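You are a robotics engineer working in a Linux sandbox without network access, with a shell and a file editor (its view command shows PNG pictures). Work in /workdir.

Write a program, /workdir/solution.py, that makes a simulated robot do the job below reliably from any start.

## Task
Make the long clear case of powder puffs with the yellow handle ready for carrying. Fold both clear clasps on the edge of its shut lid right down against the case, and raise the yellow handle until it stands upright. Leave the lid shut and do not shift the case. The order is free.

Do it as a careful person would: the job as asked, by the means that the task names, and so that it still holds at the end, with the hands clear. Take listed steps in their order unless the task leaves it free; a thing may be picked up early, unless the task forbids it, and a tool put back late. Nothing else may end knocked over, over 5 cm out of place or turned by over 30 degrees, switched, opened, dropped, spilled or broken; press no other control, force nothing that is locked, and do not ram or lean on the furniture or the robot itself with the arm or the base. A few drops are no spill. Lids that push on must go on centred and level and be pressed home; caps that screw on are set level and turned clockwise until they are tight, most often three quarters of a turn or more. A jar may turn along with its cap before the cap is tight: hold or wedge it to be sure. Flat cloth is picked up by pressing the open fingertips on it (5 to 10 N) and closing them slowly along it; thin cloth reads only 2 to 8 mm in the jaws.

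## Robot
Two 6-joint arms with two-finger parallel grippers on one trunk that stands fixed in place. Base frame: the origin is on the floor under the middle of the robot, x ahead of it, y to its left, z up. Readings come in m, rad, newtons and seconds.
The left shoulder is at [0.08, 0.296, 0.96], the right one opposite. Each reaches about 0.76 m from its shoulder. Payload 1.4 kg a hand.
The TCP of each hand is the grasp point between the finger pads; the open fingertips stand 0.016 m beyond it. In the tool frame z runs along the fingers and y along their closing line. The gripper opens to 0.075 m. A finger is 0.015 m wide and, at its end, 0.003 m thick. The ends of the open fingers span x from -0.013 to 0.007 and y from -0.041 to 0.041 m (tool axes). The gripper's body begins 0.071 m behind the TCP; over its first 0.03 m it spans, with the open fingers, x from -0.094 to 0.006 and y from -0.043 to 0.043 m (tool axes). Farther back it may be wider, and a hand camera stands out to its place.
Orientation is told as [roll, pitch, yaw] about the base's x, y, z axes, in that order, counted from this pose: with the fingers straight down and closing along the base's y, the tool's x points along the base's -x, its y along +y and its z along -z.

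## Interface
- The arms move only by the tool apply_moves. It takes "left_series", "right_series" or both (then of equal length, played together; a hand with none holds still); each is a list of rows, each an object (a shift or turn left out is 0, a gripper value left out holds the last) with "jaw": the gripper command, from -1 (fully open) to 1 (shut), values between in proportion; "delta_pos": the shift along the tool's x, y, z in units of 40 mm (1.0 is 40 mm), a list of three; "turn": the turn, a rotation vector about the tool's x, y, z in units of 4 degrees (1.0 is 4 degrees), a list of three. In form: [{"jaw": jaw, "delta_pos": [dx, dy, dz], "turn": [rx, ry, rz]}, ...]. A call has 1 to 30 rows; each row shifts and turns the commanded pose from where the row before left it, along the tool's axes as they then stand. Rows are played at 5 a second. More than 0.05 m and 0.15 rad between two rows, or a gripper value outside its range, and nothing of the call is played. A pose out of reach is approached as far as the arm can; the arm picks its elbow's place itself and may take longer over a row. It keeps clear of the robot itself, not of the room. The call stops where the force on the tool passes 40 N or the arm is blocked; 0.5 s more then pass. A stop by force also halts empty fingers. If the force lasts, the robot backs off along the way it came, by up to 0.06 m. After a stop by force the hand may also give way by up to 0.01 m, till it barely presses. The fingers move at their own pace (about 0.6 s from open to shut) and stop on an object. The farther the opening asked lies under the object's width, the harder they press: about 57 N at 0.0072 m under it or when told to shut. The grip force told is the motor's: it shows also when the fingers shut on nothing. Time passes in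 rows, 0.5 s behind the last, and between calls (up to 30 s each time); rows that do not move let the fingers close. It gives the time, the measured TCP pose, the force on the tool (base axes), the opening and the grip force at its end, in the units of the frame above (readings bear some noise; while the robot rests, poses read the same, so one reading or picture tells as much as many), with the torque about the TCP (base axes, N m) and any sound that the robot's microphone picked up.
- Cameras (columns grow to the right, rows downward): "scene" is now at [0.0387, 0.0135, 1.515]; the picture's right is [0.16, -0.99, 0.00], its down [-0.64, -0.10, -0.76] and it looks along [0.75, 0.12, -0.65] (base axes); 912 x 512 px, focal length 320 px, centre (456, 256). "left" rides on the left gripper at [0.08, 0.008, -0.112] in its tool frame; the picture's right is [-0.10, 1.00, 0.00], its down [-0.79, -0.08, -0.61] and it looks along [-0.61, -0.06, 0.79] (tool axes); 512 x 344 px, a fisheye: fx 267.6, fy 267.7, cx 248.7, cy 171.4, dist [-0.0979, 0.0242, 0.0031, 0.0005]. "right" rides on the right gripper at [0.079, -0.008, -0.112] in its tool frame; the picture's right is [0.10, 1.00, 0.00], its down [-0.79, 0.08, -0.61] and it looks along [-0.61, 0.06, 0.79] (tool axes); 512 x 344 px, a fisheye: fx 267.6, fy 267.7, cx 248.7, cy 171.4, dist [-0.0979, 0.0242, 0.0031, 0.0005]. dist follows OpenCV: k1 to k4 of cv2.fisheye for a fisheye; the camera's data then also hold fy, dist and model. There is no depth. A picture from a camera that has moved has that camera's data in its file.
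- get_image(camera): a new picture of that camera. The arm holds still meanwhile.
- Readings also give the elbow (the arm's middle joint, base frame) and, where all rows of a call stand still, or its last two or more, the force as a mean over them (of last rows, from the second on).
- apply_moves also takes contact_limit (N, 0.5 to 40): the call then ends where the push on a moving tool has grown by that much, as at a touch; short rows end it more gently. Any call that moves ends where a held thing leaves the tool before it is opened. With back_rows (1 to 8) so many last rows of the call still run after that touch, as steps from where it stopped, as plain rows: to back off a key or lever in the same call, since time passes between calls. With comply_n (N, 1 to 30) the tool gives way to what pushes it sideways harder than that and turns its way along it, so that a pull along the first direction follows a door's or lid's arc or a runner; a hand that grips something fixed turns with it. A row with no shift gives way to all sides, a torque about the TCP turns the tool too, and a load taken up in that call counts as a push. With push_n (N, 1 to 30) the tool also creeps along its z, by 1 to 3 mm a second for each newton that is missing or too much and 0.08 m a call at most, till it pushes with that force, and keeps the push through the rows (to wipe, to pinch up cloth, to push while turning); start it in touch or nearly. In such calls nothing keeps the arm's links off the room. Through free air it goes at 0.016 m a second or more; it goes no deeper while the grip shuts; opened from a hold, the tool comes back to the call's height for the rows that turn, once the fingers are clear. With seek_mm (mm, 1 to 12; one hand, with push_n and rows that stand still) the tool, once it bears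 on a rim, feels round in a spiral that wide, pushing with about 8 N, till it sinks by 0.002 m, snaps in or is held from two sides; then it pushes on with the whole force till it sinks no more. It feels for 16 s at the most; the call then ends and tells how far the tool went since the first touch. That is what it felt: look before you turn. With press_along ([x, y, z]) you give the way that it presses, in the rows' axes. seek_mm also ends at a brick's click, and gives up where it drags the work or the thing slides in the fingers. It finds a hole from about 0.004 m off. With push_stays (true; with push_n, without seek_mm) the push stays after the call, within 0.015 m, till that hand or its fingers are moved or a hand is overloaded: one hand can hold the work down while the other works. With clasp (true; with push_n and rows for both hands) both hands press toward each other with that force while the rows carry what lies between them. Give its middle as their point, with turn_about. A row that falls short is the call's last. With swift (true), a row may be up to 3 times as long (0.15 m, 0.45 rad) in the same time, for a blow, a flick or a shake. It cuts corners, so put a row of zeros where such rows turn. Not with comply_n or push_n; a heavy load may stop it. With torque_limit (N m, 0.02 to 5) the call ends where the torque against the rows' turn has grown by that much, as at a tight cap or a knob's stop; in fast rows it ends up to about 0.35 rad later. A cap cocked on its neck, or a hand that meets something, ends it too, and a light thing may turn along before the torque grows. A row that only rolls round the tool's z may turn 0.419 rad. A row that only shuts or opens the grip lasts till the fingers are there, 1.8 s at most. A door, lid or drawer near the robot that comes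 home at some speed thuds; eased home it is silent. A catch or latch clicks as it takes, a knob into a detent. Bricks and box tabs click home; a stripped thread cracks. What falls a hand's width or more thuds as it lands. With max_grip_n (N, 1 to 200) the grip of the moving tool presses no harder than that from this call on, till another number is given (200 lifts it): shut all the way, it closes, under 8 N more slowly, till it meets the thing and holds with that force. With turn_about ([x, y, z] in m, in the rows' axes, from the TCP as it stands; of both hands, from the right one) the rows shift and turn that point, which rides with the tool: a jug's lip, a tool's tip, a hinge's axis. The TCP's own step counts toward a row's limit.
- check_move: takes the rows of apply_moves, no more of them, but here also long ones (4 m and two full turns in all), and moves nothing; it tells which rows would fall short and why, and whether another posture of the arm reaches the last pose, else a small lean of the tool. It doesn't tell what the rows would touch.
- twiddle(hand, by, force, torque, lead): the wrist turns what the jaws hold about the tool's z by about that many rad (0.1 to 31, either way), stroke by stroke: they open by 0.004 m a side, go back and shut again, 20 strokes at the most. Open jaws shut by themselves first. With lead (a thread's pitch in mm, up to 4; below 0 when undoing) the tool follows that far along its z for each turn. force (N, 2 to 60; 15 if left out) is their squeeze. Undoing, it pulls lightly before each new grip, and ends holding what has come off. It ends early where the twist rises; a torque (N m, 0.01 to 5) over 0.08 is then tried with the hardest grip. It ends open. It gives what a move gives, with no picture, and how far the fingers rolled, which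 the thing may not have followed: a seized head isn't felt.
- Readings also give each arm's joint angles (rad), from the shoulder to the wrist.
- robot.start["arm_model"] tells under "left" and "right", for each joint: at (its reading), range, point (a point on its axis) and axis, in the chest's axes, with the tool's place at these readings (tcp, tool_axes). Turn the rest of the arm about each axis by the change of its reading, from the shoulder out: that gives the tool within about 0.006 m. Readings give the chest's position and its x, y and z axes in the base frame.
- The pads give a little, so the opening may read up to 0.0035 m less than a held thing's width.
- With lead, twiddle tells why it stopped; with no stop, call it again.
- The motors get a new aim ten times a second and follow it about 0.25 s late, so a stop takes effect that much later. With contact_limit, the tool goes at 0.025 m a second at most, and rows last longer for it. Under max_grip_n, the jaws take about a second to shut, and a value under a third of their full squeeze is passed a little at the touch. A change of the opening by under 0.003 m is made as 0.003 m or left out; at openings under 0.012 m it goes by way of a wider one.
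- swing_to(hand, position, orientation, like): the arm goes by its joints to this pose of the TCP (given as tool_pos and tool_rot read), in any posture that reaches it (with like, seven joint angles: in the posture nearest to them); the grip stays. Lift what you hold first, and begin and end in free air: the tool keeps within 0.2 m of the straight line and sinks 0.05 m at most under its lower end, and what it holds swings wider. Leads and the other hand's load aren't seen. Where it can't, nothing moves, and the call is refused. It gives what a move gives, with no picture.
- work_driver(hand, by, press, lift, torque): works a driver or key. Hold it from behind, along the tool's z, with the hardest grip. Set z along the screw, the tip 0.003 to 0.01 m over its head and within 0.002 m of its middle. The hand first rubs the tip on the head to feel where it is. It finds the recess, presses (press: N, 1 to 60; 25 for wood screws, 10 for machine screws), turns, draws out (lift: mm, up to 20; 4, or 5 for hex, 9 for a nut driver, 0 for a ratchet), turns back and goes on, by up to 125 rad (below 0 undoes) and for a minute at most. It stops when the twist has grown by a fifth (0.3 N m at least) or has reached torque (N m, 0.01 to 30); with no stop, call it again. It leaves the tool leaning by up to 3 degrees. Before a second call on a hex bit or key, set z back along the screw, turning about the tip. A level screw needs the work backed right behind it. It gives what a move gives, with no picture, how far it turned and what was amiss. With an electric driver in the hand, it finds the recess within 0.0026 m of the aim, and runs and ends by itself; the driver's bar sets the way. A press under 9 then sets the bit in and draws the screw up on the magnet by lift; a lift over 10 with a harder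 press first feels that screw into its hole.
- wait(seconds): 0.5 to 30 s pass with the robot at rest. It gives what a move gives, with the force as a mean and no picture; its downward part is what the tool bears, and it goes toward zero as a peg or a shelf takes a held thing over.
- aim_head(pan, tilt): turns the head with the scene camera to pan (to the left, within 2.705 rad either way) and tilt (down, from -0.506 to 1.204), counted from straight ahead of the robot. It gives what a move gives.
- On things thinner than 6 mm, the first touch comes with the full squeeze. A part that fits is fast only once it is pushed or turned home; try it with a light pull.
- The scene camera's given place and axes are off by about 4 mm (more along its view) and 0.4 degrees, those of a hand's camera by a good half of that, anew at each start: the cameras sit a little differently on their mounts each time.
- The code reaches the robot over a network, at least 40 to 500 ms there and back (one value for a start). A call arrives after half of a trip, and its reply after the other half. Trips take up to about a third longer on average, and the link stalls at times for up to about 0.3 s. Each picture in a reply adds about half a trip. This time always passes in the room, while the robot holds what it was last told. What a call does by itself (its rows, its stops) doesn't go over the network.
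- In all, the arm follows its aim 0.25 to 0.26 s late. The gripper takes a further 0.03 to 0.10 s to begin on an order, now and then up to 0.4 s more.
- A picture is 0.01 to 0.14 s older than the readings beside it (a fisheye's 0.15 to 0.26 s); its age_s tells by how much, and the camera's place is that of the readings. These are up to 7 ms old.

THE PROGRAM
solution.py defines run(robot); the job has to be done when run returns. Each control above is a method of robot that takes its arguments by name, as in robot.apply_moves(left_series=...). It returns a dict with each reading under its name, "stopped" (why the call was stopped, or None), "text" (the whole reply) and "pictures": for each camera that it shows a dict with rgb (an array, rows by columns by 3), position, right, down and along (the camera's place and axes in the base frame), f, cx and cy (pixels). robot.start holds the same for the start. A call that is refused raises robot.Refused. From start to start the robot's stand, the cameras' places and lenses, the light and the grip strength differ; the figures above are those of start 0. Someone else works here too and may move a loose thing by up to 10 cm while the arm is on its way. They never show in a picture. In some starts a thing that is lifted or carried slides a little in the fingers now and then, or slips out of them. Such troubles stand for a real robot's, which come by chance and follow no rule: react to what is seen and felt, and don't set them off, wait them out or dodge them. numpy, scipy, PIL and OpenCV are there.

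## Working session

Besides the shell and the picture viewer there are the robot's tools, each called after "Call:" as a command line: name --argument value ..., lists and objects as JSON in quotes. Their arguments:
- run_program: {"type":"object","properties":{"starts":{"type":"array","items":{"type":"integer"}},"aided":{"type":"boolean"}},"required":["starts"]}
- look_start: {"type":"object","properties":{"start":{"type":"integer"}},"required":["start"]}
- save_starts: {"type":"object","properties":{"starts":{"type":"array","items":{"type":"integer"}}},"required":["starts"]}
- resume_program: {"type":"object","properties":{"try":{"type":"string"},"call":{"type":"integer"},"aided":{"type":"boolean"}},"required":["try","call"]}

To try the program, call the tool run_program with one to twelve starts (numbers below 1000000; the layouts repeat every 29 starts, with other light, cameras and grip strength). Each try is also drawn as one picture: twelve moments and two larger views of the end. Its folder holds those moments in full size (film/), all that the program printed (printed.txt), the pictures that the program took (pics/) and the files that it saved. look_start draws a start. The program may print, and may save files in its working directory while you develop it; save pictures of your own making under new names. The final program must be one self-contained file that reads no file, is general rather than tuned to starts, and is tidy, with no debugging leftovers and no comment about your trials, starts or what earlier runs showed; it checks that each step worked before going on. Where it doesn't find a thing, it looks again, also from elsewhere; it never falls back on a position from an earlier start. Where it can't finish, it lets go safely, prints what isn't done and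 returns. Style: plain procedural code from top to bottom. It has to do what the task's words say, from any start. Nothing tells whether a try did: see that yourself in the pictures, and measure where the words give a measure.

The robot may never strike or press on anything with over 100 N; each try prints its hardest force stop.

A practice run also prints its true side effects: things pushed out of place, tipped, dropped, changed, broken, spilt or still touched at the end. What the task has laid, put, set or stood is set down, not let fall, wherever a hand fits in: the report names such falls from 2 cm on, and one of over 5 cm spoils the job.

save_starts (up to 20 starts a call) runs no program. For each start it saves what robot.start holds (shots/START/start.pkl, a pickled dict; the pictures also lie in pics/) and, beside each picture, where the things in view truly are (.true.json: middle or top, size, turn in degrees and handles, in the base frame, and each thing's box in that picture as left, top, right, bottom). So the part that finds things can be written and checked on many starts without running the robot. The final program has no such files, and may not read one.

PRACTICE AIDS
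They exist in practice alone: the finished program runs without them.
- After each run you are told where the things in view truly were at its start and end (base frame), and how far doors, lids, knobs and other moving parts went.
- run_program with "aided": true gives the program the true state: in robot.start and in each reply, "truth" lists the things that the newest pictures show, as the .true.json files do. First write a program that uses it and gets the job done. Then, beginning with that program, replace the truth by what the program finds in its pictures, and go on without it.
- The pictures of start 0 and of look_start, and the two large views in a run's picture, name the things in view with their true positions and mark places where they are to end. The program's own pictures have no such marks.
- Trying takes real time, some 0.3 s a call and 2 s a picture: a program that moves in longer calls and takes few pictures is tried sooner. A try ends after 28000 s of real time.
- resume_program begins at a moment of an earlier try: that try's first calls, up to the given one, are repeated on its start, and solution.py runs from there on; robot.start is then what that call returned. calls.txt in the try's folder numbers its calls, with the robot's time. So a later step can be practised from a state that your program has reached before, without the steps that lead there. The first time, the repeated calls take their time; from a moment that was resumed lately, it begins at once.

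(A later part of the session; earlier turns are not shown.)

```bash
cd /workdir; cat > summ.py <<'E'
import json,sys,glob,pickle,numpy as np,cv2
ids=sorted(int(p.split('/')[1]) for p in glob.glob('shots/*'))
for s in ids:
    t=json.load(open(f'shots/{s}/pics/000_scene.true.json'))['things']
    d=pickle.load(open(f'shots/{s}/start.pkl','rb'))
    h=[x for x in t if x['name']=='carry handle']
    print(s,d['left_tool_pos'],d['right_tool_pos'],np.round(d['left_tool_rot'],2),np.round(d['right_tool_rot'],2),d['head pan, tilt'],d['pictures']['scene']['f'], [(x['pivot'],x['axis'],x['now']) for x in h], set(x['name'] for x in t if 'puff' not in x['name'] and 'clasp' not in x['name'] and 'handle' not in x['name']), [x['now'] for x in t if 'clasp' in x['name']])
E
python3 summ.py;  python3 -c "
import cv2,numpy as np
ims=[cv2.resize(cv2.imread(f'shots/{min(s,28)}/pics/000_scene.png'),None,fx=.6,fy=.6,interpolation=cv2.INTER_AREA) for s in range(15,30)]
cv2.imwrite('v/b.png',np.vstack([np.hstack(ims[i*3:i*3+3]) for i in range(5)]))
"
```

```text
0 [0.3115, 0.2407, 0.9747] [0.3172, -0.1002, 0.9753] [-0.01  0.    0.  ] [0.01 0.   0.  ] [0.157, 0.703] 319.8 [([0.552, 0.127, 0.829], [0.71, -0.71, 0.0], -0.0)] set() []
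1 [0.2964, 0.152, 0.9742] [0.3004, -0.1446, 0.9753] [-0.01 -0.   -0.  ] [ 0.   -0.    0.01] [-0.04, 0.799] 341.2 [([0.516, 0.021, 0.829], [0.71, -0.71, 0.0], -0.0)] set() [74.8, 74.8]
2 [0.3376, 0.2061, 0.975] [0.3157, -0.1055, 0.9761] [ 0. -0.  0.] [ 0.01 -0.    0.  ] [-0.218, 0.817] 339.1 [([0.552, 0.057, 0.829], [0.71, -0.71, 0.0], -0.0)] set() [74.8, 74.8]
3 [0.2913, 0.1615, 1.0317] [0.2681, -0.0554, 0.9756] [-0.01 -0.   -0.  ] [ 0.   -0.01  0.  ] [-0.182, 1.089] 359.2 [([0.552, 0.127, 0.829], [0.71, -0.71, 0.0], -0.0)] set() [74.8]
4 [0.3001, 0.15, 1.0233] [0.2947, -0.1554, 1.0096] [-0.   -0.01 -0.  ] [ 0.  0. -0.] [0.482, 0.887] 312.3 [([0.516, 0.021, 0.829], [0.71, -0.71, 0.0], -0.0)] set() [74.8]
5 [0.2713, -0.0149, 0.9773] [0.2597, -0.3425, 1.0278] [-0.01  0.   -0.  ] [0.   0.   0.01] [-1.126, 0.916] 404.5 [([0.38, -0.4, 0.829], [0.0, -1.0, 0.0], -0.0)] set() [74.8, 74.8]
6 [0.3278, 0.2174, 0.9744] [0.2617, -0.0738, 0.9755] [-0.    0.01  0.  ] [0.01 0.   0.  ] [0.457, 0.707] 320.6 [([0.552, 0.127, 0.829], [0.71, -0.71, 0.0], -0.0)] set() [74.8]
7 [0.3191, 0.0985, 0.9759] [0.2996, -0.1443, 0.9752] [ 0.   -0.01 -0.  ] [0.01 0.   0.  ] [-0.398, 0.944] 367.5 [([0.516, 0.021, 0.829], [0.71, -0.71, 0.0], -0.0)] set() [74.8]
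8 [0.3387, 0.2027, 0.9756] [0.3112, -0.1189, 0.9755] [-0. -0.  0.] [ 0.01 -0.    0.  ] [-0.274, 1.066] 321.7 [([0.552, 0.057, 0.829], [0.71, -0.71, 0.0], -0.0)] set() []
9 [0.2977, 0.1518, 0.9751] [0.2939, -0.1591, 0.9749] [ 0. -0. -0.] [ 0.01 -0.   -0.  ] [0.234, 0.955] 350.0 [([0.516, 0.021, 0.829], [0.71, -0.71, 0.0], -0.0)] set() [74.8]
10 [0.2993, 0.148, 0.9753] [0.3148, -0.1126, 0.9752] [-0.  0.  0.] [-0.   -0.01  0.  ] [0.166, 1.119] 327.2 [([0.552, 0.057, 0.829], [0.71, -0.71, 0.0], -0.0)] set() []
11 [0.2993, 0.1452, 1.0031] [0.3065, -0.1266, 0.9753] [-0.01  0.   -0.  ] [0.   0.01 0.  ] [0.019, 0.749] 305.2 [([0.516, 0.021, 0.829], [0.71, -0.71, 0.0], -0.0)] set() []
12 [0.343, 0.1961, 0.9754] [0.3146, -0.1119, 0.9754] [ 0.01 -0.   -0.  ] [ 0. -0.  0.] [-0.012, 0.918] 352.6 [([0.552, 0.057, 0.829], [0.71, -0.71, 0.0], -0.0)] set() [74.8]
13 [0.2578, 0.0864, 1.0163] [0.3438, -0.1942, 0.9751] [-0.01  0.   -0.  ] [-0. -0.  0.] [-0.244, 1.101] 391.1 [([0.516, 0.021, 0.829], [0.71, -0.71, 0.0], -0.0)] set() [74.8]
14 [0.3353, 0.206, 0.9754] [0.2624, -0.0735, 0.9757] [-0.01  0.    0.  ] [ 0.01 -0.    0.  ] [0.243, 1.11] 360.2 [([0.552, 0.057, 0.829], [0.71, -0.71, 0.0], -0.0)] set() [74.8]
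15 [0.3131, 0.1105, 0.9754] [0.3059, -0.1306, 1.0067] [-0.  0. -0.] [0.01 0.   0.  ] [-0.457, 1.007] 338.3 [([0.516, 0.021, 0.829], [0.71, -0.71, 0.0], -0.0)] set() [74.8, 74.8]
16 [0.3418, 0.1959, 0.9754] [0.2586, -0.0849, 1.0016] [-0.01  0.    0.  ] [0.01 0.   0.  ] [0.344, 0.829] 409.0 [([0.552, 0.057, 0.829], [0.71, -0.71, 0.0], -0.0)] set() [74.8, 74.8]
17 [0.2953, 0.1579, 0.975] [0.293, -0.1596, 1.0149] [ 0.   -0.01  0.  ] [ 0.01  0.   -0.  ] [-0.44, 1.166] 365.1 [([0.516, 0.021, 0.829], [0.71, -0.71, 0.0], -0.0)] set() [74.8]
18 [0.3071, 0.1271, 1.0073] [0.3025, -0.1387, 0.9751] [-0.01  0.   -0.  ] [0.01 0.   0.  ] [0.342, 0.948] 344.6 [([0.552, 0.057, 0.829], [0.71, -0.71, 0.0], -0.0)] set() []
19 [0.2973, 0.1504, 1.0243] [0.3081, -0.1258, 0.9754] [-0.  0.  0.] [0.01 0.   0.  ] [0.199, 0.948] 390.0 [([0.552, 0.057, 0.829], [0.71, -0.71, 0.0], -0.0)] set() []
20 [0.302, 0.1386, 1.0072] [0.3113, -0.1299, 0.979] [-0.01  0.   -0.  ] [ 0.01 -0.02  0.  ] [0.524, 0.85] 359.9 [([0.552, 0.057, 0.829], [0.71, -0.71, 0.0], -0.0)] set() [74.8]
21 [0.2914, 0.1621, 0.9752] [0.2621, -0.0733, 1.0081] [-0.  0.  0.] [0. 0. 0.] [0.436, 0.827] 377.2 [([0.552, 0.057, 0.829], [0.71, -0.71, 0.0], -0.0)] set() [74.8, 74.8]
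22 [0.3009, 0.1429, 0.9961] [0.2648, -0.0688, 0.9754] [-0.01 -0.   -0.  ] [ 0.   -0.01  0.  ] [0.548, 1.136] 334.1 [([0.481, 0.057, 0.829], [0.71, -0.71, 0.0], -0.0)] set() [74.8]
23 [0.2992, 0.1489, 0.9969] [0.3128, -0.1127, 0.9953] [ 0. -0.  0.] [0.01 0.   0.  ] [0.421, 1.059] 315.0 [([0.552, 0.057, 0.829], [0.71, -0.71, 0.0], -0.0)] set() [74.8]
24 [0.3104, 0.1262, 0.9756] [0.3123, -0.1171, 0.9755] [ 0. -0.  0.] [-0.   -0.    0.01] [0.059, 0.752] 392.9 [([0.552, 0.057, 0.829], [0.71, -0.71, 0.0], -0.0)] set() [74.8]
25 [0.307, 0.1313, 0.9761] [0.2657, -0.0683, 0.9757] [-0.01 -0.01  0.  ] [ 0.   -0.01  0.  ] [-0.11, 1.103] 387.0 [([0.552, 0.057, 0.829], [0.71, -0.71, 0.0], -0.0)] set() [74.8, 74.8]
26 [0.2971, 0.1491, 1.0096] [0.3161, -0.0986, 0.9774] [-0.    0.01 -0.  ] [0.   0.01 0.  ] [0.218, 1.002] 374.4 [([0.552, 0.057, 0.829], [0.71, -0.71, 0.0], -0.0)] set() []
27 [0.3107, 0.1185, 0.9761] [0.301, -0.1386, 1.0] [-0.01  0.   -0.  ] [-0.    0.01  0.  ] [0.157, 0.878] 354.9 [([0.552, 0.057, 0.829], [0.71, -0.71, 0.0], -0.0)] set() [74.8]
28 [0.3028, 0.1379, 0.9753] [0.3102, -0.1203, 0.9751] [-0.01  0.   -0.  ] [0. 0. 0.] [-0.112, 0.972] 398.0 [([0.552, 0.057, 0.829], [0.71, -0.71, 0.0], -0.0)] set() [74.8]
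```

View /workdir/v/b.png

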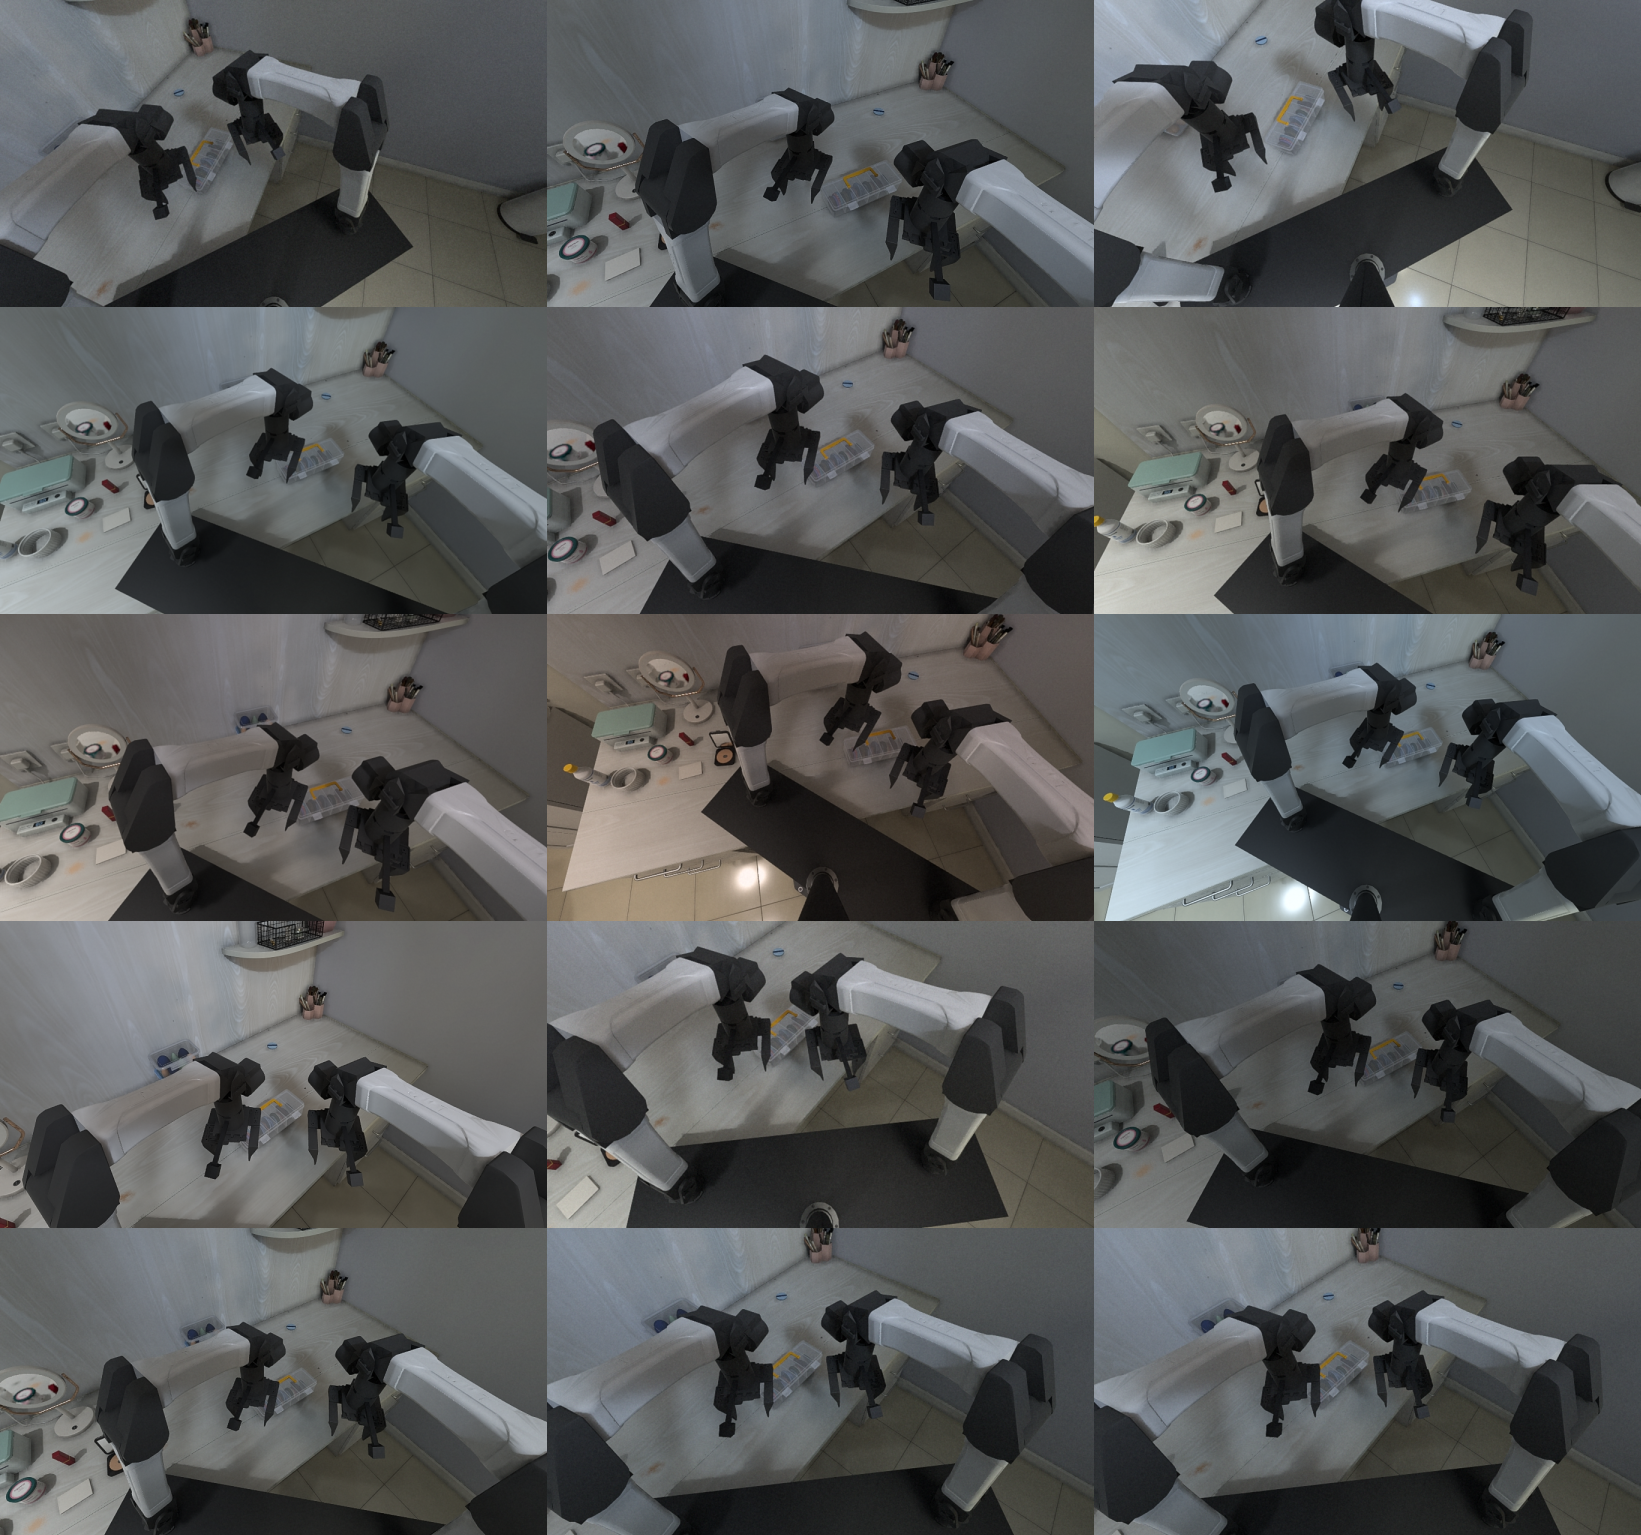

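```bash
cd /workdir; mkdir -p dev; cat > dev/lib0.py <<'E'
import numpy as np, pickle, time
from scipy.spatial.transform import Rotation as Rot
np.set_printoptions(precision=4, suppress=True, linewidth=160)
DOWN = np.diag([-1., 1., -1.])
LOG = []
def pose_of(r, h):
    return np.array(r[h+'_tool_pos']), Rot.from_euler('xyz', r[h+'_tool_rot']).as_matrix() @ DOWN
def rows_between(p0, R0, p1, R1, step=0.03, turn=0.12, jaw=None):
    n = int(max(1, np.ceil(np.linalg.norm(p1-p0)/step), np.ceil(np.linalg.norm(Rot.from_matrix(R0.T@R1).as_rotvec())/turn)))
    w = Rot.from_matrix(R0.T@R1).as_rotvec()/n
    rows = []; R = R0
    for i in range(n):
        row = {'delta_pos': list(map(float, R.T@(p1-p0)/n/0.04)), 'turn': list(map(float, np.degrees(w)/4))}
        if jaw is not None: row['jaw'] = jaw
        rows.append(row); R = R@Rot.from_rotvec(w).as_matrix()
    return rows
def tool(yaw, tilt=0., lean=0.):
    return Rot.from_euler('z', yaw).as_matrix() @ Rot.from_euler('y', -tilt).as_matrix() @ Rot.from_euler('x', lean).as_matrix() @ DOWN
def keep(tag, r):
    LOG.append((tag, r)); return r
def dump():
    pickle.dump(LOG, open('log.pkl', 'wb'))
def truth(r, name):
    t = r.get('truth')
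    if isinstance(t, dict): t = t.get('things', t)
    for x in t or []:
        if x['name'] == name: return x
E
cat dev/lib0.py > solution.py; cat >> solution.py <<'E'
def run(robot):
    s = keep('start', robot.start)
    print(type(s['truth']), str(s['truth'])[:600])
    h = truth(s, 'carry handle')
    c = np.array(h['pivot']); u = np.array(h['axis']); u /= np.linalg.norm(u); z = np.array([0,0,1.]); v = np.cross(z, u)
    yaw = np.arctan2(v[1], v[0])
    p, R = pose_of(s, 'right')
    first = True
    for tag, (a, b, hh), tilt, dy in [('far', (0,-.06,.12), 0, 0), ('mid', (0,-.03,.06), 0, 0), ('handle', (0,.0,.035), 0, 0), ('clasp', (.074,-.075,.03), 0, 0), ('claspT', (.074,-.11,.0), .6, 0), ('front', (0,-.13,.0), .7, 0), ('side', (.074,-.10,.06), 0, 0), ('side2', (.15,-.075,.04), 0.3, 1.2)]:
        p1 = c + a*u + b*v + hh*z; R1 = tool(yaw+dy, tilt)
        rows = rows_between(p, R, p1, R1)
        if first:
            r = robot.check_move(right_series=rows); print(r)
        r = robot.apply_moves(right_series=rows)
        if first: print(r['text'], r.keys(), r['pictures'].keys()); first = False
        keep(tag+'_move', r)
        pm, Rm = pose_of(r, 'right')
        print(tag, r['t'], r['stopped'], 'err', pm-p1, np.degrees(Rot.from_matrix(Rm@R1.T).as_rotvec()), r['right_contact_force'], r['right_joint angles'])
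        r = keep(tag, robot.get_image(camera='right'))
        if tag == 'far': print(r['text'], r.keys())
        p, R = p1, R1
    keep('scene', robot.get_image(camera='scene'))
    dump()
E
```

```text
(no output)
```

Call:
run_program --starts '[0]' --aided true

```text
start 0: the program ran to its end; ended at 17 s after 18 calls; force stops 0; side effects: none; picture: runs/003_start0/film.png
truly, at the start (base frame, m): carry handle middle [0.572, 0.148, 0.829], turned to -0.0 degrees (shut 0.0, open 90.0); stained powder puff middle [0.46, 0.207, 0.779]; powder puff middle [0.469, 0.198, 0.778]; powder puff middle [0.478, 0.196, 0.779]; powder puff middle [0.484, 0.191, 0.78]; powder puff middle [0.492, 0.174, 0.777]; powder puff middle [0.501, 0.172, 0.776]; powder puff middle [0.508, 0.167, 0.78]; powder puff middle [0.51, 0.157, 0.777]; powder puff middle [0.525, 0.154, 0.778]; puff case lid middle [0.552, 0.127, 0.822], turned to -0.0 degrees (shut 0.0, open 184.0); powder puff middle [0.525, 0.142, 0.777]; powder puff middle [0.543, 0.139, 0.779]; powder puff middle [0.543, 0.127, 0.777]; puff case middle [0.55, 0.125, 0.779], turned -45.0 degrees; powder puff middle [0.554, 0.115, 0.775]
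truly, at the end (base frame, m): carry handle middle [0.572, 0.148, 0.829], turned to -0.0 degrees (shut 0.0, open 90.0); stained powder puff middle [0.46, 0.207, 0.779]; powder puff middle [0.469, 0.198, 0.778]; powder puff middle [0.478, 0.196, 0.779]; powder puff middle [0.484, 0.191, 0.78]; powder puff middle [0.492, 0.174, 0.777]; powder puff middle [0.508, 0.167, 0.78]; powder puff middle [0.51, 0.157, 0.777]; powder puff middle [0.525, 0.154, 0.778]; puff case lid middle [0.552, 0.127, 0.822], turned to -0.0 degrees (shut 0.0, open 184.0); powder puff middle [0.525, 0.142, 0.777]; powder puff middle [0.543, 0.139, 0.779]; powder puff middle [0.543, 0.127, 0.777]; puff case middle [0.55, 0.125, 0.779], turned -45.0 degrees; powder puff middle [0.554, 0.115, 0.775]; powder puff middle [0.562, 0.109, 0.778]
truly, parts that move: carry handle turns from 0 (shut) to 90 (open) degrees: -0 at the start, -0 to -0 on the way, -0 at the end; puff case lid turns from 0 (shut) to 184 (open) degrees: -0 at the start, -0 to -0 on the way, -0 at the end; left clasp turns from 0 (shut) to 100 (open) degrees: 74.8 at the start, 74.8 to 74.8 on the way, 74.8 at the end; right clasp turns from 0 (shut) to 100 (open) degrees: 74.8 at the start, 74.8 to 74.8 on the way, 74.8 at the end
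 0.075
left_grasp_force: 0.0
left_joint angles: [0.192, 0.112, 0.0, 1.73, 1.302, 1.56, 0.194]
left_elbow: [0.1081, 0.2911, 1.2219]
right_tool_pos: [0.3754, -0.046, 0.9694]
right_tool_rot: [0.009, -0.009, 0.23]
right_contact_force: [0.4, -0.1, 0.8]
right_ft_torque: [0.06, -0.01, 0.03]
right_finger_gap: 0.075
right_grasp_force: 0.0
right_joint angles: [0.634, 0.728, 0.0, 0.874, 1.529, 1.566, 0.403]
right_elbow: [0.218, -0.1839, 1.157]
right hand out of reach, approached as far as the arm can: row 3 (row 3: joint 4 at its end (1 is at the shoulder); short by 0.009 m and 0.017 rad)
right joints allow a turn about the tool's z of: [1.571, -2.443]
chest position: [0.0, 0.0001, 0.9599]
chest axes: [[1.0, 0.0, 0.0], [0.0, 1.0, 0.0], [0.0, 0.0, 1.0]]
head pan, tilt: [0.157, 0.703] dict_keys(['stopped', 'text', 't', 'left_tool_pos', 'left_tool_rot', 'left_contact_force', 'left_ft_torque', 'left_finger_gap', 'left_grasp_force', 'left_joint angles', 'left_elbow', 'right_tool_pos', 'right_tool_rot', 'right_contact_force', 'right_ft_torque', 'right_finger_gap', 'right_grasp_force', 'right_joint angles', 'right_elbow', 'right hand out of reach, approached as far as the arm can', "right joints allow a turn about the tool's z of", 'chest position', 'chest axes', 'head pan, tilt', 'truth', 'pictures']) dict_keys([])
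far 1.5 None err [-0.1342 -0.1306  0.0204] [  0.7104  -0.2025 -31.8192] [0.4, -0.1, 0.8] [0.634, 0.728, 0.0, 0.874, 1.529, 1.566, 0.403]
taken dict_keys(['stopped', 'text', 'taken', 'truth', 'pictures'])
mid 3.2 None err [-0.1293 -0.1413  0.0214] [  0.4394   0.0467 -31.4774] [-8.1, -6.0, -0.9] [0.62, 0.857, 0.0, 0.885, 1.396, 1.566, 0.384]
handle 4.6 None err [-0.1197 -0.1556  0.0217] [  0.6541  -0.0997 -31.5906] [-8.3, -5.5, -1.6] [0.595, 1.054, 0.0, 0.613, 1.464, 1.566, 0.36]
clasp 6.6 None err [-0.1739 -0.1407  0.0127] [ -0.312    0.5568 -31.4779] [6.9, 5.0, 0.9] [0.487, 0.59, 0.0, 1.492, 1.07, 1.567, 0.251]
claspT 8.7 None err [-0.183  -0.1246  0.0152] [  0.1511   0.6159 -31.3603] [6.0, 4.6, -0.7] [0.602, 0.072, 0.0, 2.395, 0.113, 1.765, 0.311]
front 10.4 None err [-0.1567 -0.0988  0.0161] [  0.0362   0.7527 -30.8612] [-1.4, -4.0, 0.0] [0.897, 0.087, 0.0, 2.412, 0.059, 1.962, 0.534]
side 12.7 None err [-0.1823 -0.1305  0.0177] [  0.4455  -0.0832 -31.5345] [-6.3, -2.4, -0.4] [0.501, 0.442, 0.0, 1.574, 1.119, 1.567, 0.267]
side2 16.0 None err [-0.2092 -0.1611  0.015 ] [ -0.073    0.1017 -31.3871] [6.1, 3.0, 0.7] [0.29, 0.316, 0.0, 1.826, 0.876, 1.299, -1.129]
```

```bash
cd /workdir; ls -R runs/003_start0 | head -60; head -c 3500 runs/003_start0/printed.txt; cat runs/003_start0/calls.txt | head -20
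```

```text
runs/003_start0:
calls.txt
film
film.png
log.pkl
pics
printed.txt
solution.py

runs/003_start0/film:
00_0s.png
01_0s.png
02_7s.png
03_7s.png
04_7s.png
05_13s.png
06_13s.png
07_17s.png
08_17s.png
09_17s.png
10_17s.png
11_17s.png

runs/003_start0/pics:
000_left.json
000_left.png
000_right.json
000_right.png
000_scene.json
000_scene.png
003_right.json
003_right.png
005_right.json
005_right.png
007_right.json
007_right.png
010_right.json
010_right.png
012_right.json
012_right.png
014_right.json
014_right.png
017_right.json
017_right.png
019_right.json
019_right.png
020_scene.json
020_scene.png
<class 'list'> [{'name': 'carry handle', 'centre': [0.572, 0.148, 0.829], 'handles': [[0.577, 0.153, 0.829]], 'moves': 'turns', 'axis': [0.71, -0.71, 0.0], 'pivot': [0.552, 0.127, 0.829], 'now': -0.0, 'shut_open': [0.0, 90.0]}, {'name': 'stained powder puff', 'centre': [0.46, 0.207, 0.779], 'corners': [[0.481, 0.221, 0.781], [0.475, 0.228, 0.781], [0.439, 0.192, 0.777], [0.446, 0.186, 0.777]], 'top_z': 0.805}, {'name': 'powder puff', 'centre': [0.469, 0.198, 0.778], 'corners': [[0.488, 0.216, 0.783], [0.483, 0.219, 0.777], [0.449, 0.182, 0.781], [0.452, 0.179, 0.774]], 'top_z': 0.804}, {'name': 'powder puff'
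{'stopped': None, 'text': 'right hand would fall short: row 3, 4, 5, 6, 7, 8, 9 (row 3: joint 4 at its end (1 is at the shoulder); short by 0.01 m and 0.017 rad; no clear posture reaches the last pose from here)', 'right hand would fall short': 'row 3, 4, 5, 6, 7, 8, 9 (row 3: joint 4 at its end (1 is at the shoulder); short by 0.01 m and 0.017 rad; no clear posture reaches the last pose from here)', 'truth': [{'name': 'carry handle', 'centre': [0.572, 0.148, 0.829], 'handles': [[0.577, 0.153, 0.829]], 'moves': 'turns', 'axis': [0.71, -0.71, 0.0], 'pivot': [0.552, 0.127, 0.829], 'now': -0.0, 'shut_open': [0.0, 90.0]}, {'name': 'stained powder puff', 'centre': [0.46, 0.207, 0.779], 'corners': [[0.481, 0.221, 0.781], [0.475, 0.228, 0.781], [0.439, 0.192, 0.777], [0.446, 0.186, 0.777]], 'top_z': 0.805}, {'name': 'powder puff', 'centre': [0.469, 0.198, 0.778], 'corners': [[0.488, 0.216, 0.783], [0.483, 0.219, 0.777], [0.449, 0.182, 0.781], [0.452, 0.179, 0.774]], 'top_z': 0.804}, {'name': 'powder puff', 'centre': [0.478, 0.196, 0.779], 'corners': [[0.498, 0.213, 0.784], [0.493, 0.217, 0.778], [0.458, 0.18, 0.78], [0.463, 0.176, 0.779]], 'top_z': 0.805}, {'name': 'powder puff', 'centre': [0.484, 0.191, 0.78], 'corners': [[0.505, 0.209, 0.781], [0.502, 0.211, 0.781], [0.464, 0.174, 0.773], [0.466, 0.17, 0.778]], 'top_z': 0.807}, {'name': 'powder puff', 'centre': [0.492, 0.174, 0.777], 'corners': [[0.512, 0.188, 0.782], [0.506, 0.194, 0.769], [0.472, 0.161, 0.773], [0.478, 0.155, 0.785]], 'top_z': 0.802}, {'name': 'powder puff', 'centre': [0.501, 0.172, 0.776], 'corners': [[0.519, 0.187, 0.778], [0.514, 0.19, 0.768], [0.484, 0.156, 0.774], [0.486, 0.154, 0.774]], 'top_z': 0.799}, {'name': 'powder puff', 'centre': [0.508, 0.167, 0.78], 'corners': [[0.529, 0.184, 0.785], [0.523,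 0.188, 0.778], [0.487, 0.15, 0.782], [0.49, 0.147, 0.774]], 'top_z': 0.807}, {'name': 'powder puff', 'centre': [0.51, 0.157, 0.777], 'corners': [[0.53, 0.171, 0.778], [0.526, 0.176, 0.772], [0.491, 0.142, 0.776], [0.495, 0.138, 0.782]], 'top_z': 0.802}, {'name': 'powder puff', 'centre': [0.525, 0.154, 0.778], 'corners': [[0.545, 0.17, 0.772], [0.54, 0.174, 0.779], [0.506, 0.139, 0.777], [0.511, 0.135, 0.777]], 'top_z': 0.803}, {'name': 'puff case lid', 'centre': [0.552, 0.127, 0.822], 'handles': [[0.516, 0.092, 0.817]], 'moves': 'turns', 'axis': [-0.71, 0.71, 0.0], 'pivot': [0.589, 0.165, 0.809], 'now': -0.0, 'shut_open': [0.0, 184.0]}, {'name': 'powder puff', 'centre': [0.525, 0.142, 0.777], 'corners': [[0.545, 0.157, 0.771], [0.539, 0.161, 0.784], [0.506, 0.127, 0.784], [0.509, 0.124, 0.784]], 'top_z': 0.802}, {'name': 'powder puff', 'centre': [0.543, 0.139, 0.779], 'corners': [[0.56, 0.159, 0.778], [0.522, 0.124, 0.781], [0.527, 0.119, 0.781], [0.564, 0.153, 0.777]], 'top_z': 0.806}, {'name': 'powder puff', 'centre': [0.543, 0.127, 0.777], 'corners': [[0.563, 0.141 0.1 s check_move
2 1.5 s apply_moves
3 1.7 s get_image
4 3.2 s apply_moves
5 3.4 s get_image
6 4.6 s apply_moves
7 4.9 s get_image
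8 6.6 s apply_moves
9 6.8 s get_image
10 8.7 s apply_moves
11 8.9 s get_image
12 10.4 s apply_moves
13 10.6 s get_image
14 12.7 s apply_moves
15 12.9 s get_image
16 16.0 s apply_moves
17 16.2 s get_image
18 16.6 s get_image
```

View /workdir/runs/003_start0/film.png

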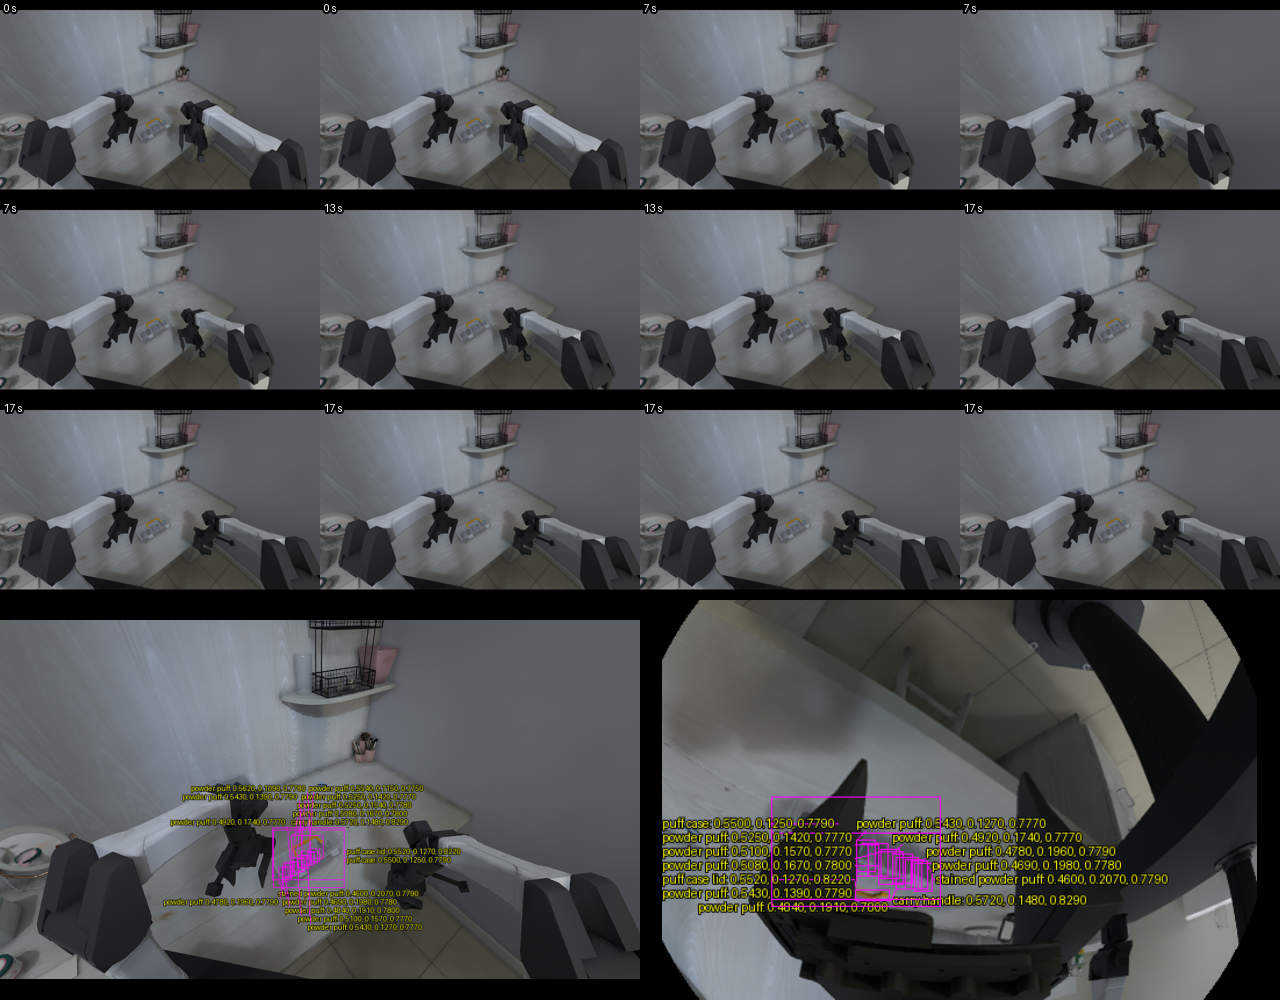

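```bash
cd /workdir; cat > dev/kin.py <<'E'
import numpy as np, pickle
from scipy.spatial.transform import Rotation as Rot
from scipy.optimize import least_squares
np.set_printoptions(precision=3, suppress=True, linewidth=160)
DOWN = np.diag([-1., 1., -1.])
S = pickle.load(open('/workdir/shots/0/start.pkl','rb'))
def tool(yaw, tilt=0., lean=0.):
    return Rot.from_euler('z', yaw).as_matrix() @ Rot.from_euler('y', -tilt).as_matrix() @ Rot.from_euler('x', lean).as_matrix() @ DOWN
J=[0,1,3,4,5,6]
def fk(h,q,m=None,pts=False):
    m=m or S['arm_model'][h]
    R=np.eye(3); t=np.zeros(3); P=[];A=[]
    for j,a in zip(J,q):
        ax=np.array(m['axis'][j]); ax/=np.linalg.norm(ax); p=np.array(m['point'][j])
        P.append(R@p+t+[0,0,.96]);A.append(R@ax)
        Q=Rot.from_rotvec(ax*(a-m['at'][j])).as_matrix()
        t=t+R@(p-Q@p); R=R@Q
    out=(R@m['tcp']+t+[0,0,.96], R@np.array(m['tool_axes']).T)
    return out+(np.array(P),np.array(A)) if pts else out
def ik(h,p,R,q0=None):
    m=S['arm_model'][h]
    lo,hi=np.array(m['range'])[J].T
    q=np.array(m['at'])[J] if q0 is None else q0.copy()
    for i in range(60):
        a,B,P,A=fk(h,q,pts=True)
        e=np.r_[p-a,0.2*Rot.from_matrix(R@B.T).as_rotvec()]
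        if np.linalg.norm(e)<1e-4: break
        Jm=np.vstack([np.cross(A,a-P).T,0.2*A.T])
        dq=np.linalg.solve(Jm.T@Jm+1e-4*np.eye(6),Jm.T@e)
        dq*=min(1,0.4/np.abs(dq).max())
        q=np.clip(q+dq,lo,hi)
    return q,np.linalg.norm(e),min((q-lo).min(),(hi-q).min())
LAY={'A':((.552,.127),45),'B':((.516,.021),45),'C':((.552,.057),45),'D':((.481,.057),45),'E':((.38,-.4),0)}
def frame(k):
    (x,y),a=LAY[k]; a=np.radians(a); v=np.array([np.cos(a),np.sin(a),0]); u=np.cross(v,[0,0,1.])
    return np.array([x,y,.829]),u,v,a
if __name__=='__main__':
    L=pickle.load(open('/workdir/runs/003_start0/log.pkl','rb'))
    for t,r in L:
        if 'right_tool_pos' in r:
            p,R=fk('right',np.array(r['right_joint angles'])[J]); print(t,p-r['right_tool_pos'])
    z=np.array([0,0,1.])
    for k in LAY:
        c,u,v,a=frame(k)
        print(k)
        for h in('right','left'):
            for name,(pu,pv,pz) in dict(lclasp=(-.074,-.065,0),rclasp=(.074,-.065,0),handle=(0,.036,.012),hup=(0,0,.05),above=(0,0,.12),lend=(-.1,0,.012),rend=(.1,0,.012)).items():
                s=''
                for dy in (0,-90,90):
                    s+=f' |{dy}: '
                    for t in (0,15,30,45,60,75):
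                        q,e,mg=ik(h,c+pu*u+pv*v+pz*z,tool(a+np.radians(dy),np.radians(t)))
                        s+=('%.1f '%mg if e<1e-3 else ' -  ')
                print(f'  {h:5} {name:7}',s)
E
python3 dev/kin.py
```

```text
start [-0.  0. -0.]
far_move [-0.     0.    -0.001]
mid_move [-0.001  0.    -0.001]
handle_move [-0.  0.  0.]
clasp_move [-0.  0.  0.]
claspT_move [ 0. -0. -0.]
front_move [-0. -0. -0.]
side_move [0. 0. 0.]
side2_move [-0. -0. -0.]
A
  right lclasp   |0:  -   -  0.8 1.2 1.1 0.6  |-90:  -   -   -   -   -   -   |90:  -   -   -   -   -   -  
  right rclasp   |0:  -   -  0.6 1.2 1.2 0.7  |-90:  -   -   -   -   -   -   |90:  -   -   -   -   -   -  
  right handle   |0:  -   -   -   -  0.9 1.0  |-90:  -   -   -   -   -   -   |90:  -   -   -   -   -   -  
  right hup      |0:  -   -   -  0.6 1.2 1.0  |-90:  -   -   -   -   -   -   |90:  -   -   -   -   -   -  
  right above    |0:  -   -   -   -  1.1 1.2  |-90:  -   -   -   -   -   -   |90:  -   -   -   -   -   -  
  right lend     |0:  -   -   -  0.7 1.1 0.9  |-90:  -   -   -   -   -   -   |90:  -   -   -   -   -   -  
  right rend     |0:  -   -   -  0.2 1.0 0.9  |-90:  -   -   -   -   -   -   |90:  -   -   -   -   -   -  
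  left  lclasp   |0: 0.5 0.7 0.8 0.7 0.5 0.2  |-90: 0.4 0.9 1.1 0.9 0.6 0.3  |90:  -   -   -   -   -   -  
  left  rclasp   |0:  -   -   -   -   -   -   |-90:  -   -  0.9 1.3 1.1 0.6  |90:  -   -   -   -   -   -  
  left  handle   |0:  -   -  0.5 0.8 0.6 0.3  |-90:  -  0.2 0.9 1.1 1.0 0.7  |90:  -   -   -   -   -   -  
  left  hup      |0:  -   -  0.4 0.6 0.5 0.3  |-90:  -  0.3 0.8 1.2 1.0 0.7  |90:  -   -   -   -   -   -  
  left  above    |0:  -   -   -  0.3 0.5 0.3  |-90:  -   -  0.6 1.1 1.0 0.9  |90:  -   -   -   -   -   -  
  left  lend     |0: 0.4 0.7 0.9 0.8 0.5 0.3  |-90: 0.4 0.8 1.1 1.0 0.7 0.5  |90:  -   -   -   -   -   -  
  left  rend     |0:  -   -   -   -   -   -   |-90:  -   -   -  1.0 1.1 0.8  |90:  -   -   -   -   -   -  
B
  right lclasp   |0:  -  0.7 1.2 1.1 0.8 0.3  |-90: 0.4 0.4 0.3 0.2  -   -   |90: 0.4 0.3 0.2 0.1  -   -  
  right rclasp   |0:  -  0.6 1.1 1.3 1.0 0.5  |-90:  -  0.3 0.5 0.6 0.5 0.2  |90: 0.2 0.0  -   -   -   -  
  right handle   |0:  -   -  0.6 1.2 1.2 0.7  |-90:  -   -   -   -   -   -   |90:  -   -   -   -   -   -  
  right hup      |0:  -   -  0.8 1.3 1.2 0.7  |-90:  -   -   -   -   -   -   |90:  -   -   -   -   -   -  
  right above    |0:  -   -  0.5 1.1 1.3 1.0  |-90:  -   -   -   -   -   -   |90:  -   -   -   -   -   -  
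  right lend     |0:  -   -  1.0 1.4 1.1 0.6  |-90:  -   -   -   -   -   -   |90:  -   -   -   -   -   -  
  right rend     |0:  -   -  0.7 1.2 1.2 0.7  |-90:  -   -   -   -   -  0.2  |90:  -   -   -   -   -   -  
  left  lclasp   |0: 0.5 0.5 0.5 0.4 0.2  -   |-90: 0.3 0.8 1.2 0.9 0.7 0.2  |90:  -   -   -   -   -   -  
  left  rclasp   |0:  -   -   -   -   -   -   |-90:  -   -  0.6 1.2 1.2 0.7  |90:  -   -   -   -   -   -  
  left  handle   |0:  -   -  0.1 0.4 0.5 0.2  |-90:  -   -  0.9 1.3 1.1 0.6  |90:  -   -   -   -   -   -  
  left  hup      |0:  -   -   -  0.1 0.1  -   |-90:  -   -  0.9 1.3 1.1 0.7  |90:  -   -   -   -   -   -  
  left  above    |0:  -   -   -   -   -   -   |-90:  -   -  0.6 1.1 1.2 0.9  |90:  -   -   -   -   -   -  
  left  lend     |0: 0.5 0.6 0.7 0.6 0.5 0.2  |-90: 0.4 0.8 1.2 0.9 0.7 0.3  |90:  -   -   -   -   -   -  
  left  rend     |0:  -   -   -   -   -   -   |-90:  -   -   -  0.9 1.1 0.8  |90:  -   -   -   -   -   -  
C
  right lclasp   |0:  -  0.4 1.0 1.3 1.0 0.5  |-90:  -   -   -   -   -   -   |90:  -   -   -   -   -   -  
  right rclasp   |0:  -   -  0.9 1.3 1.1 0.6  |-90:  -   -   -   -  0.4 0.2  |90:  -   -   -   -   -   -  
  right handle   |0:  -   -   -  0.8 1.1 0.8  |-90:  -   -   -   -   -   -   |90:  -   -   -   -   -   -  
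  right hup      |0:  -   -   -  1.1 1.3 0.8  |-90:  -   -   -   -   -   -   |90:  -   -   -   -   -   -  
  right above    |0:  -   -   -  0.9 1.4 1.1  |-90:  -   -   -   -   -   -   |90:  -   -   -   -   -   -  
  right lend     |0:  -   -  0.5 1.2 1.2 0.7  |-90:  -   -   -   -   -   -   |90:  -   -   -   -   -   -  
  right rend     |0:  -   -   -  0.9 1.1 0.8  |-90:  -   -   -   -   -   -   |90:  -   -   -   -   -   -  
  left  lclasp   |0: 0.4 0.5 0.6 0.6 0.4 0.2  |-90: 0.3 0.8 1.2 1.0 0.7 0.3  |90:  -   -   -   -   -   -  
  left  rclasp   |0:  -   -   -   -   -   -   |-90:  -   -  0.4 1.1 1.2 0.7  |90:  -   -   -   -   -   -  
  left  handle   |0:  -   -   -  0.4 0.5 0.3  |-90:  -   -  0.8 1.2 1.1 0.7  |90:  -   -   -   -   -   -  
  left  hup      |0:  -   -   -  0.2 0.4 0.2  |-90:  -   -  0.8 1.3 1.2 0.7  |90:  -   -   -   -   -   -  
  left  above    |0:  -   -   -   -   -  0.2  |-90:  -   -  0.5 1.1 1.2 1.0  |90:  -   -   -   -   -   -  
  left  lend     |0: 0.4 0.6 0.7 0.8 0.5 0.2  |-90: 0.3 0.7 1.2 1.0 0.8 0.4  |90:  -   -   -   -   -   -  
  left  rend     |0:  -   -   -   -   -   -   |-90:  -   -   -  0.7 1.1 0.9  |90:  -   -   -   -   -   -  
D
  right lclasp   |0:  -  0.7 1.2 1.1 0.8 0.3  |-90: 0.4 0.3 0.2 0.0  -   -   |90: 0.3 0.4 0.3 0.3 0.0  -  
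  right rclasp   |0:  -  0.6 1.1 1.2 0.9 0.4  |-90: 0.2 0.4 0.5 0.5 0.5 0.2  |90: 0.3 0.2  -   -   -   -  
  right handle   |0:  -   -  0.7 1.2 1.2 0.7  |-90:  -   -   -   -   -   -   |90:  -   -   -   -   -   -  
  right hup      |0:  -   -  0.8 1.4 1.2 0.7  |-90:  -   -   -   -   -   -   |90:  -   -   -   -   -   -  
  right above    |0:  -   -  0.5 1.1 1.3 0.9  |-90:  -   -   -   -   -   -   |90:  -   -   -   -   -   -  
  right lend     |0:  -   -  0.9 1.4 1.1 0.6  |-90:  -   -   -   -   -   -   |90:  -   -   -   -   -   -  
  right rend     |0:  -   -  0.9 1.3 1.2 0.6  |-90:  -   -   -   -   -   -   |90:  -   -   -   -   -   -  
  left  lclasp   |0: 0.6 0.6 0.5 0.4 0.2  -   |-90: 0.5 0.9 1.0 0.7 0.5 0.1  |90:  -   -   -   -   -   -  
  left  rclasp   |0:  -   -   -   -   -   -   |-90:  -   -  1.0 1.3 1.0 0.5  |90:  -   -   -   -   -   -  
  left  handle   |0: 0.2 0.4 0.5 0.6 0.5 0.2  |-90:  -  0.6 1.1 1.2 0.9 0.5  |90:  -   -   -   -   -   -  
  left  hup      |0: 0.1 0.3 0.4 0.4 0.4 0.2  |-90:  -  0.5 1.0 1.2 0.9 0.6  |90:  -   -   -   -   -   -  
  left  above    |0:  -   -  0.1 0.2 0.2 0.1  |-90:  -  0.2 0.7 1.2 1.0 0.8  |90:  -   -   -   -   -   -  
  left  lend     |0: 0.6 0.7 0.7 0.6 0.5 0.2  |-90: 0.5 0.9 1.0 0.7 0.5 0.2  |90:  -   -   -   -   -   -  
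  left  rend     |0:  -   -   -   -   -   -   |-90:  -   -  0.8 1.2 1.2 0.7  |90:  -   -   -   -   -   -  
E
  right lclasp   |0: 0.8 0.7 0.4 0.1  -   -   |-90: 0.8 0.6 0.4 0.2  -   -   |90: 0.6 0.4 0.2  -   -   -  
  right rclasp   |0: 0.7 0.9 0.7 0.5 0.3 0.1  |-90: 0.8 0.9 0.8 0.7 0.5 0.2  |90: 0.0  -   -   -   -   -  
  right handle   |0: 0.6 0.9 0.9 0.6 0.4 0.1  |-90: 0.6 0.7 0.7 0.5 0.4 0.0  |90: 0.3 0.2 0.0  -   -   -  
  right hup      |0: 0.5 0.8 0.8 0.6 0.3 0.1  |-90: 0.6 0.6 0.7 0.5 0.4  -   |90: 0.3 0.2 0.0  -   -   -  
  right above    |0: 0.3 0.6 0.9 0.8 0.5 0.2  |-90: 0.3 0.4 0.4 0.4 0.4  -   |90: 0.3 0.2 0.0  -   -   -  
  right lend     |0: 0.7 0.9 0.7 0.4 0.1  -   |-90: 0.6 0.5 0.3 0.1  -   -   |90: 0.6 0.5 0.3 0.1  -   -  
  right rend     |0: 0.6 0.9 1.0 0.7 0.5 0.4  |-90: 0.6 0.8 1.0 0.8 0.5 0.3  |90: 0.0  -   -   -   -   -  
  left  lclasp   |0:  -   -   -   -   -   -   |-90:  -   -   -   -  0.9 0.9  |90:  -   -   -   -   -   -  
  left  rclasp   |0:  -   -   -   -   -   -   |-90:  -   -   -   -   -   -   |90:  -   -   -   -   -   -  
  left  handle   |0:  -   -   -   -   -   -   |-90:  -   -   -   -   -   -   |90:  -   -   -   -   -   -  
  left  hup      |0:  -   -   -   -   -   -   |-90:  -   -   -   -   -   -   |90:  -   -   -   -   -   -  
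  left  above    |0:  -   -   -   -   -   -   |-90:  -   -   -   -   -   -   |90:  -   -   -   -   -   -  
  left  lend     |0:  -   -   -   -   -   -   |-90:  -   -   -   -  0.8 0.9  |90:  -   -   -   -   -   -  
  left  rend     |0:  -   -   -   -   -   -   |-90:  -   -   -   -   -   -   |90:  -   -   -   -   -   -  
```

```bash
cd /workdir; cat dev/lib0.py > solution.py; cat >> solution.py <<'E'
def run(robot):
    s = keep('start', robot.start)
    h = truth(s, 'carry handle')
    c = np.array(h['pivot']); u = np.array(h['axis']); u /= np.linalg.norm(u); z = np.array([0,0,1.]); v = np.cross(z, u)
    yaw = np.arctan2(v[1], v[0])
    cmd = {k: pose_of(s, k) for k in ('left', 'right')}
    plan = [('right', 'a', (0,-.10,.10), 30, 0), ('right', 'b', (0,-.06,.04), 30, 0), ('right', 'c', (-.074,-.08,.01), 25, 0), ('right', 'd', (-.074,-.10,.0), 45, 0), ('right', 'e', (0,0,.03), 40, 0), ('right', 'f', (0,-.16,.08), 30, 0),
            ('left', 'g', (-.16,0,.10), 25, -90), ('left', 'h', (-.11,-.06,.03), 25, -90), ('left', 'i', (-.12,-.065,.0), 45, -90), ('left', 'j', (-.06,.03,.025), 45, -90), ('left', 'k', (-.03,.03,.03), 25, -90)]
    for hand, tag, (a, b, hh), tilt, dy in plan:
        p1 = c + a*u + b*v + hh*z; R1 = tool(yaw+np.radians(dy), np.radians(tilt))
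        rows = rows_between(*cmd[hand], p1, R1)
        r = robot.apply_moves(**{hand+'_series': rows})
        keep(tag+'_move', r)
        pm, Rm = pose_of(r, hand)
        print(tag, r['t'], r['stopped'], 'err', pm-p1, np.degrees(Rot.from_matrix(Rm@R1.T).as_rotvec()), r[hand+'_contact_force'], r[hand+'_joint angles'], [k for k in r if 'reach' in k], list(r['pictures']))
        if any('reach' in k for k in r): p1, R1 = pm, Rm
        keep(tag, robot.get_image(camera=hand))
        keep(tag+'_scene', robot.get_image(camera='scene'))
        cmd[hand] = p1, R1
    dump()
E
```

```text
(no output)
```

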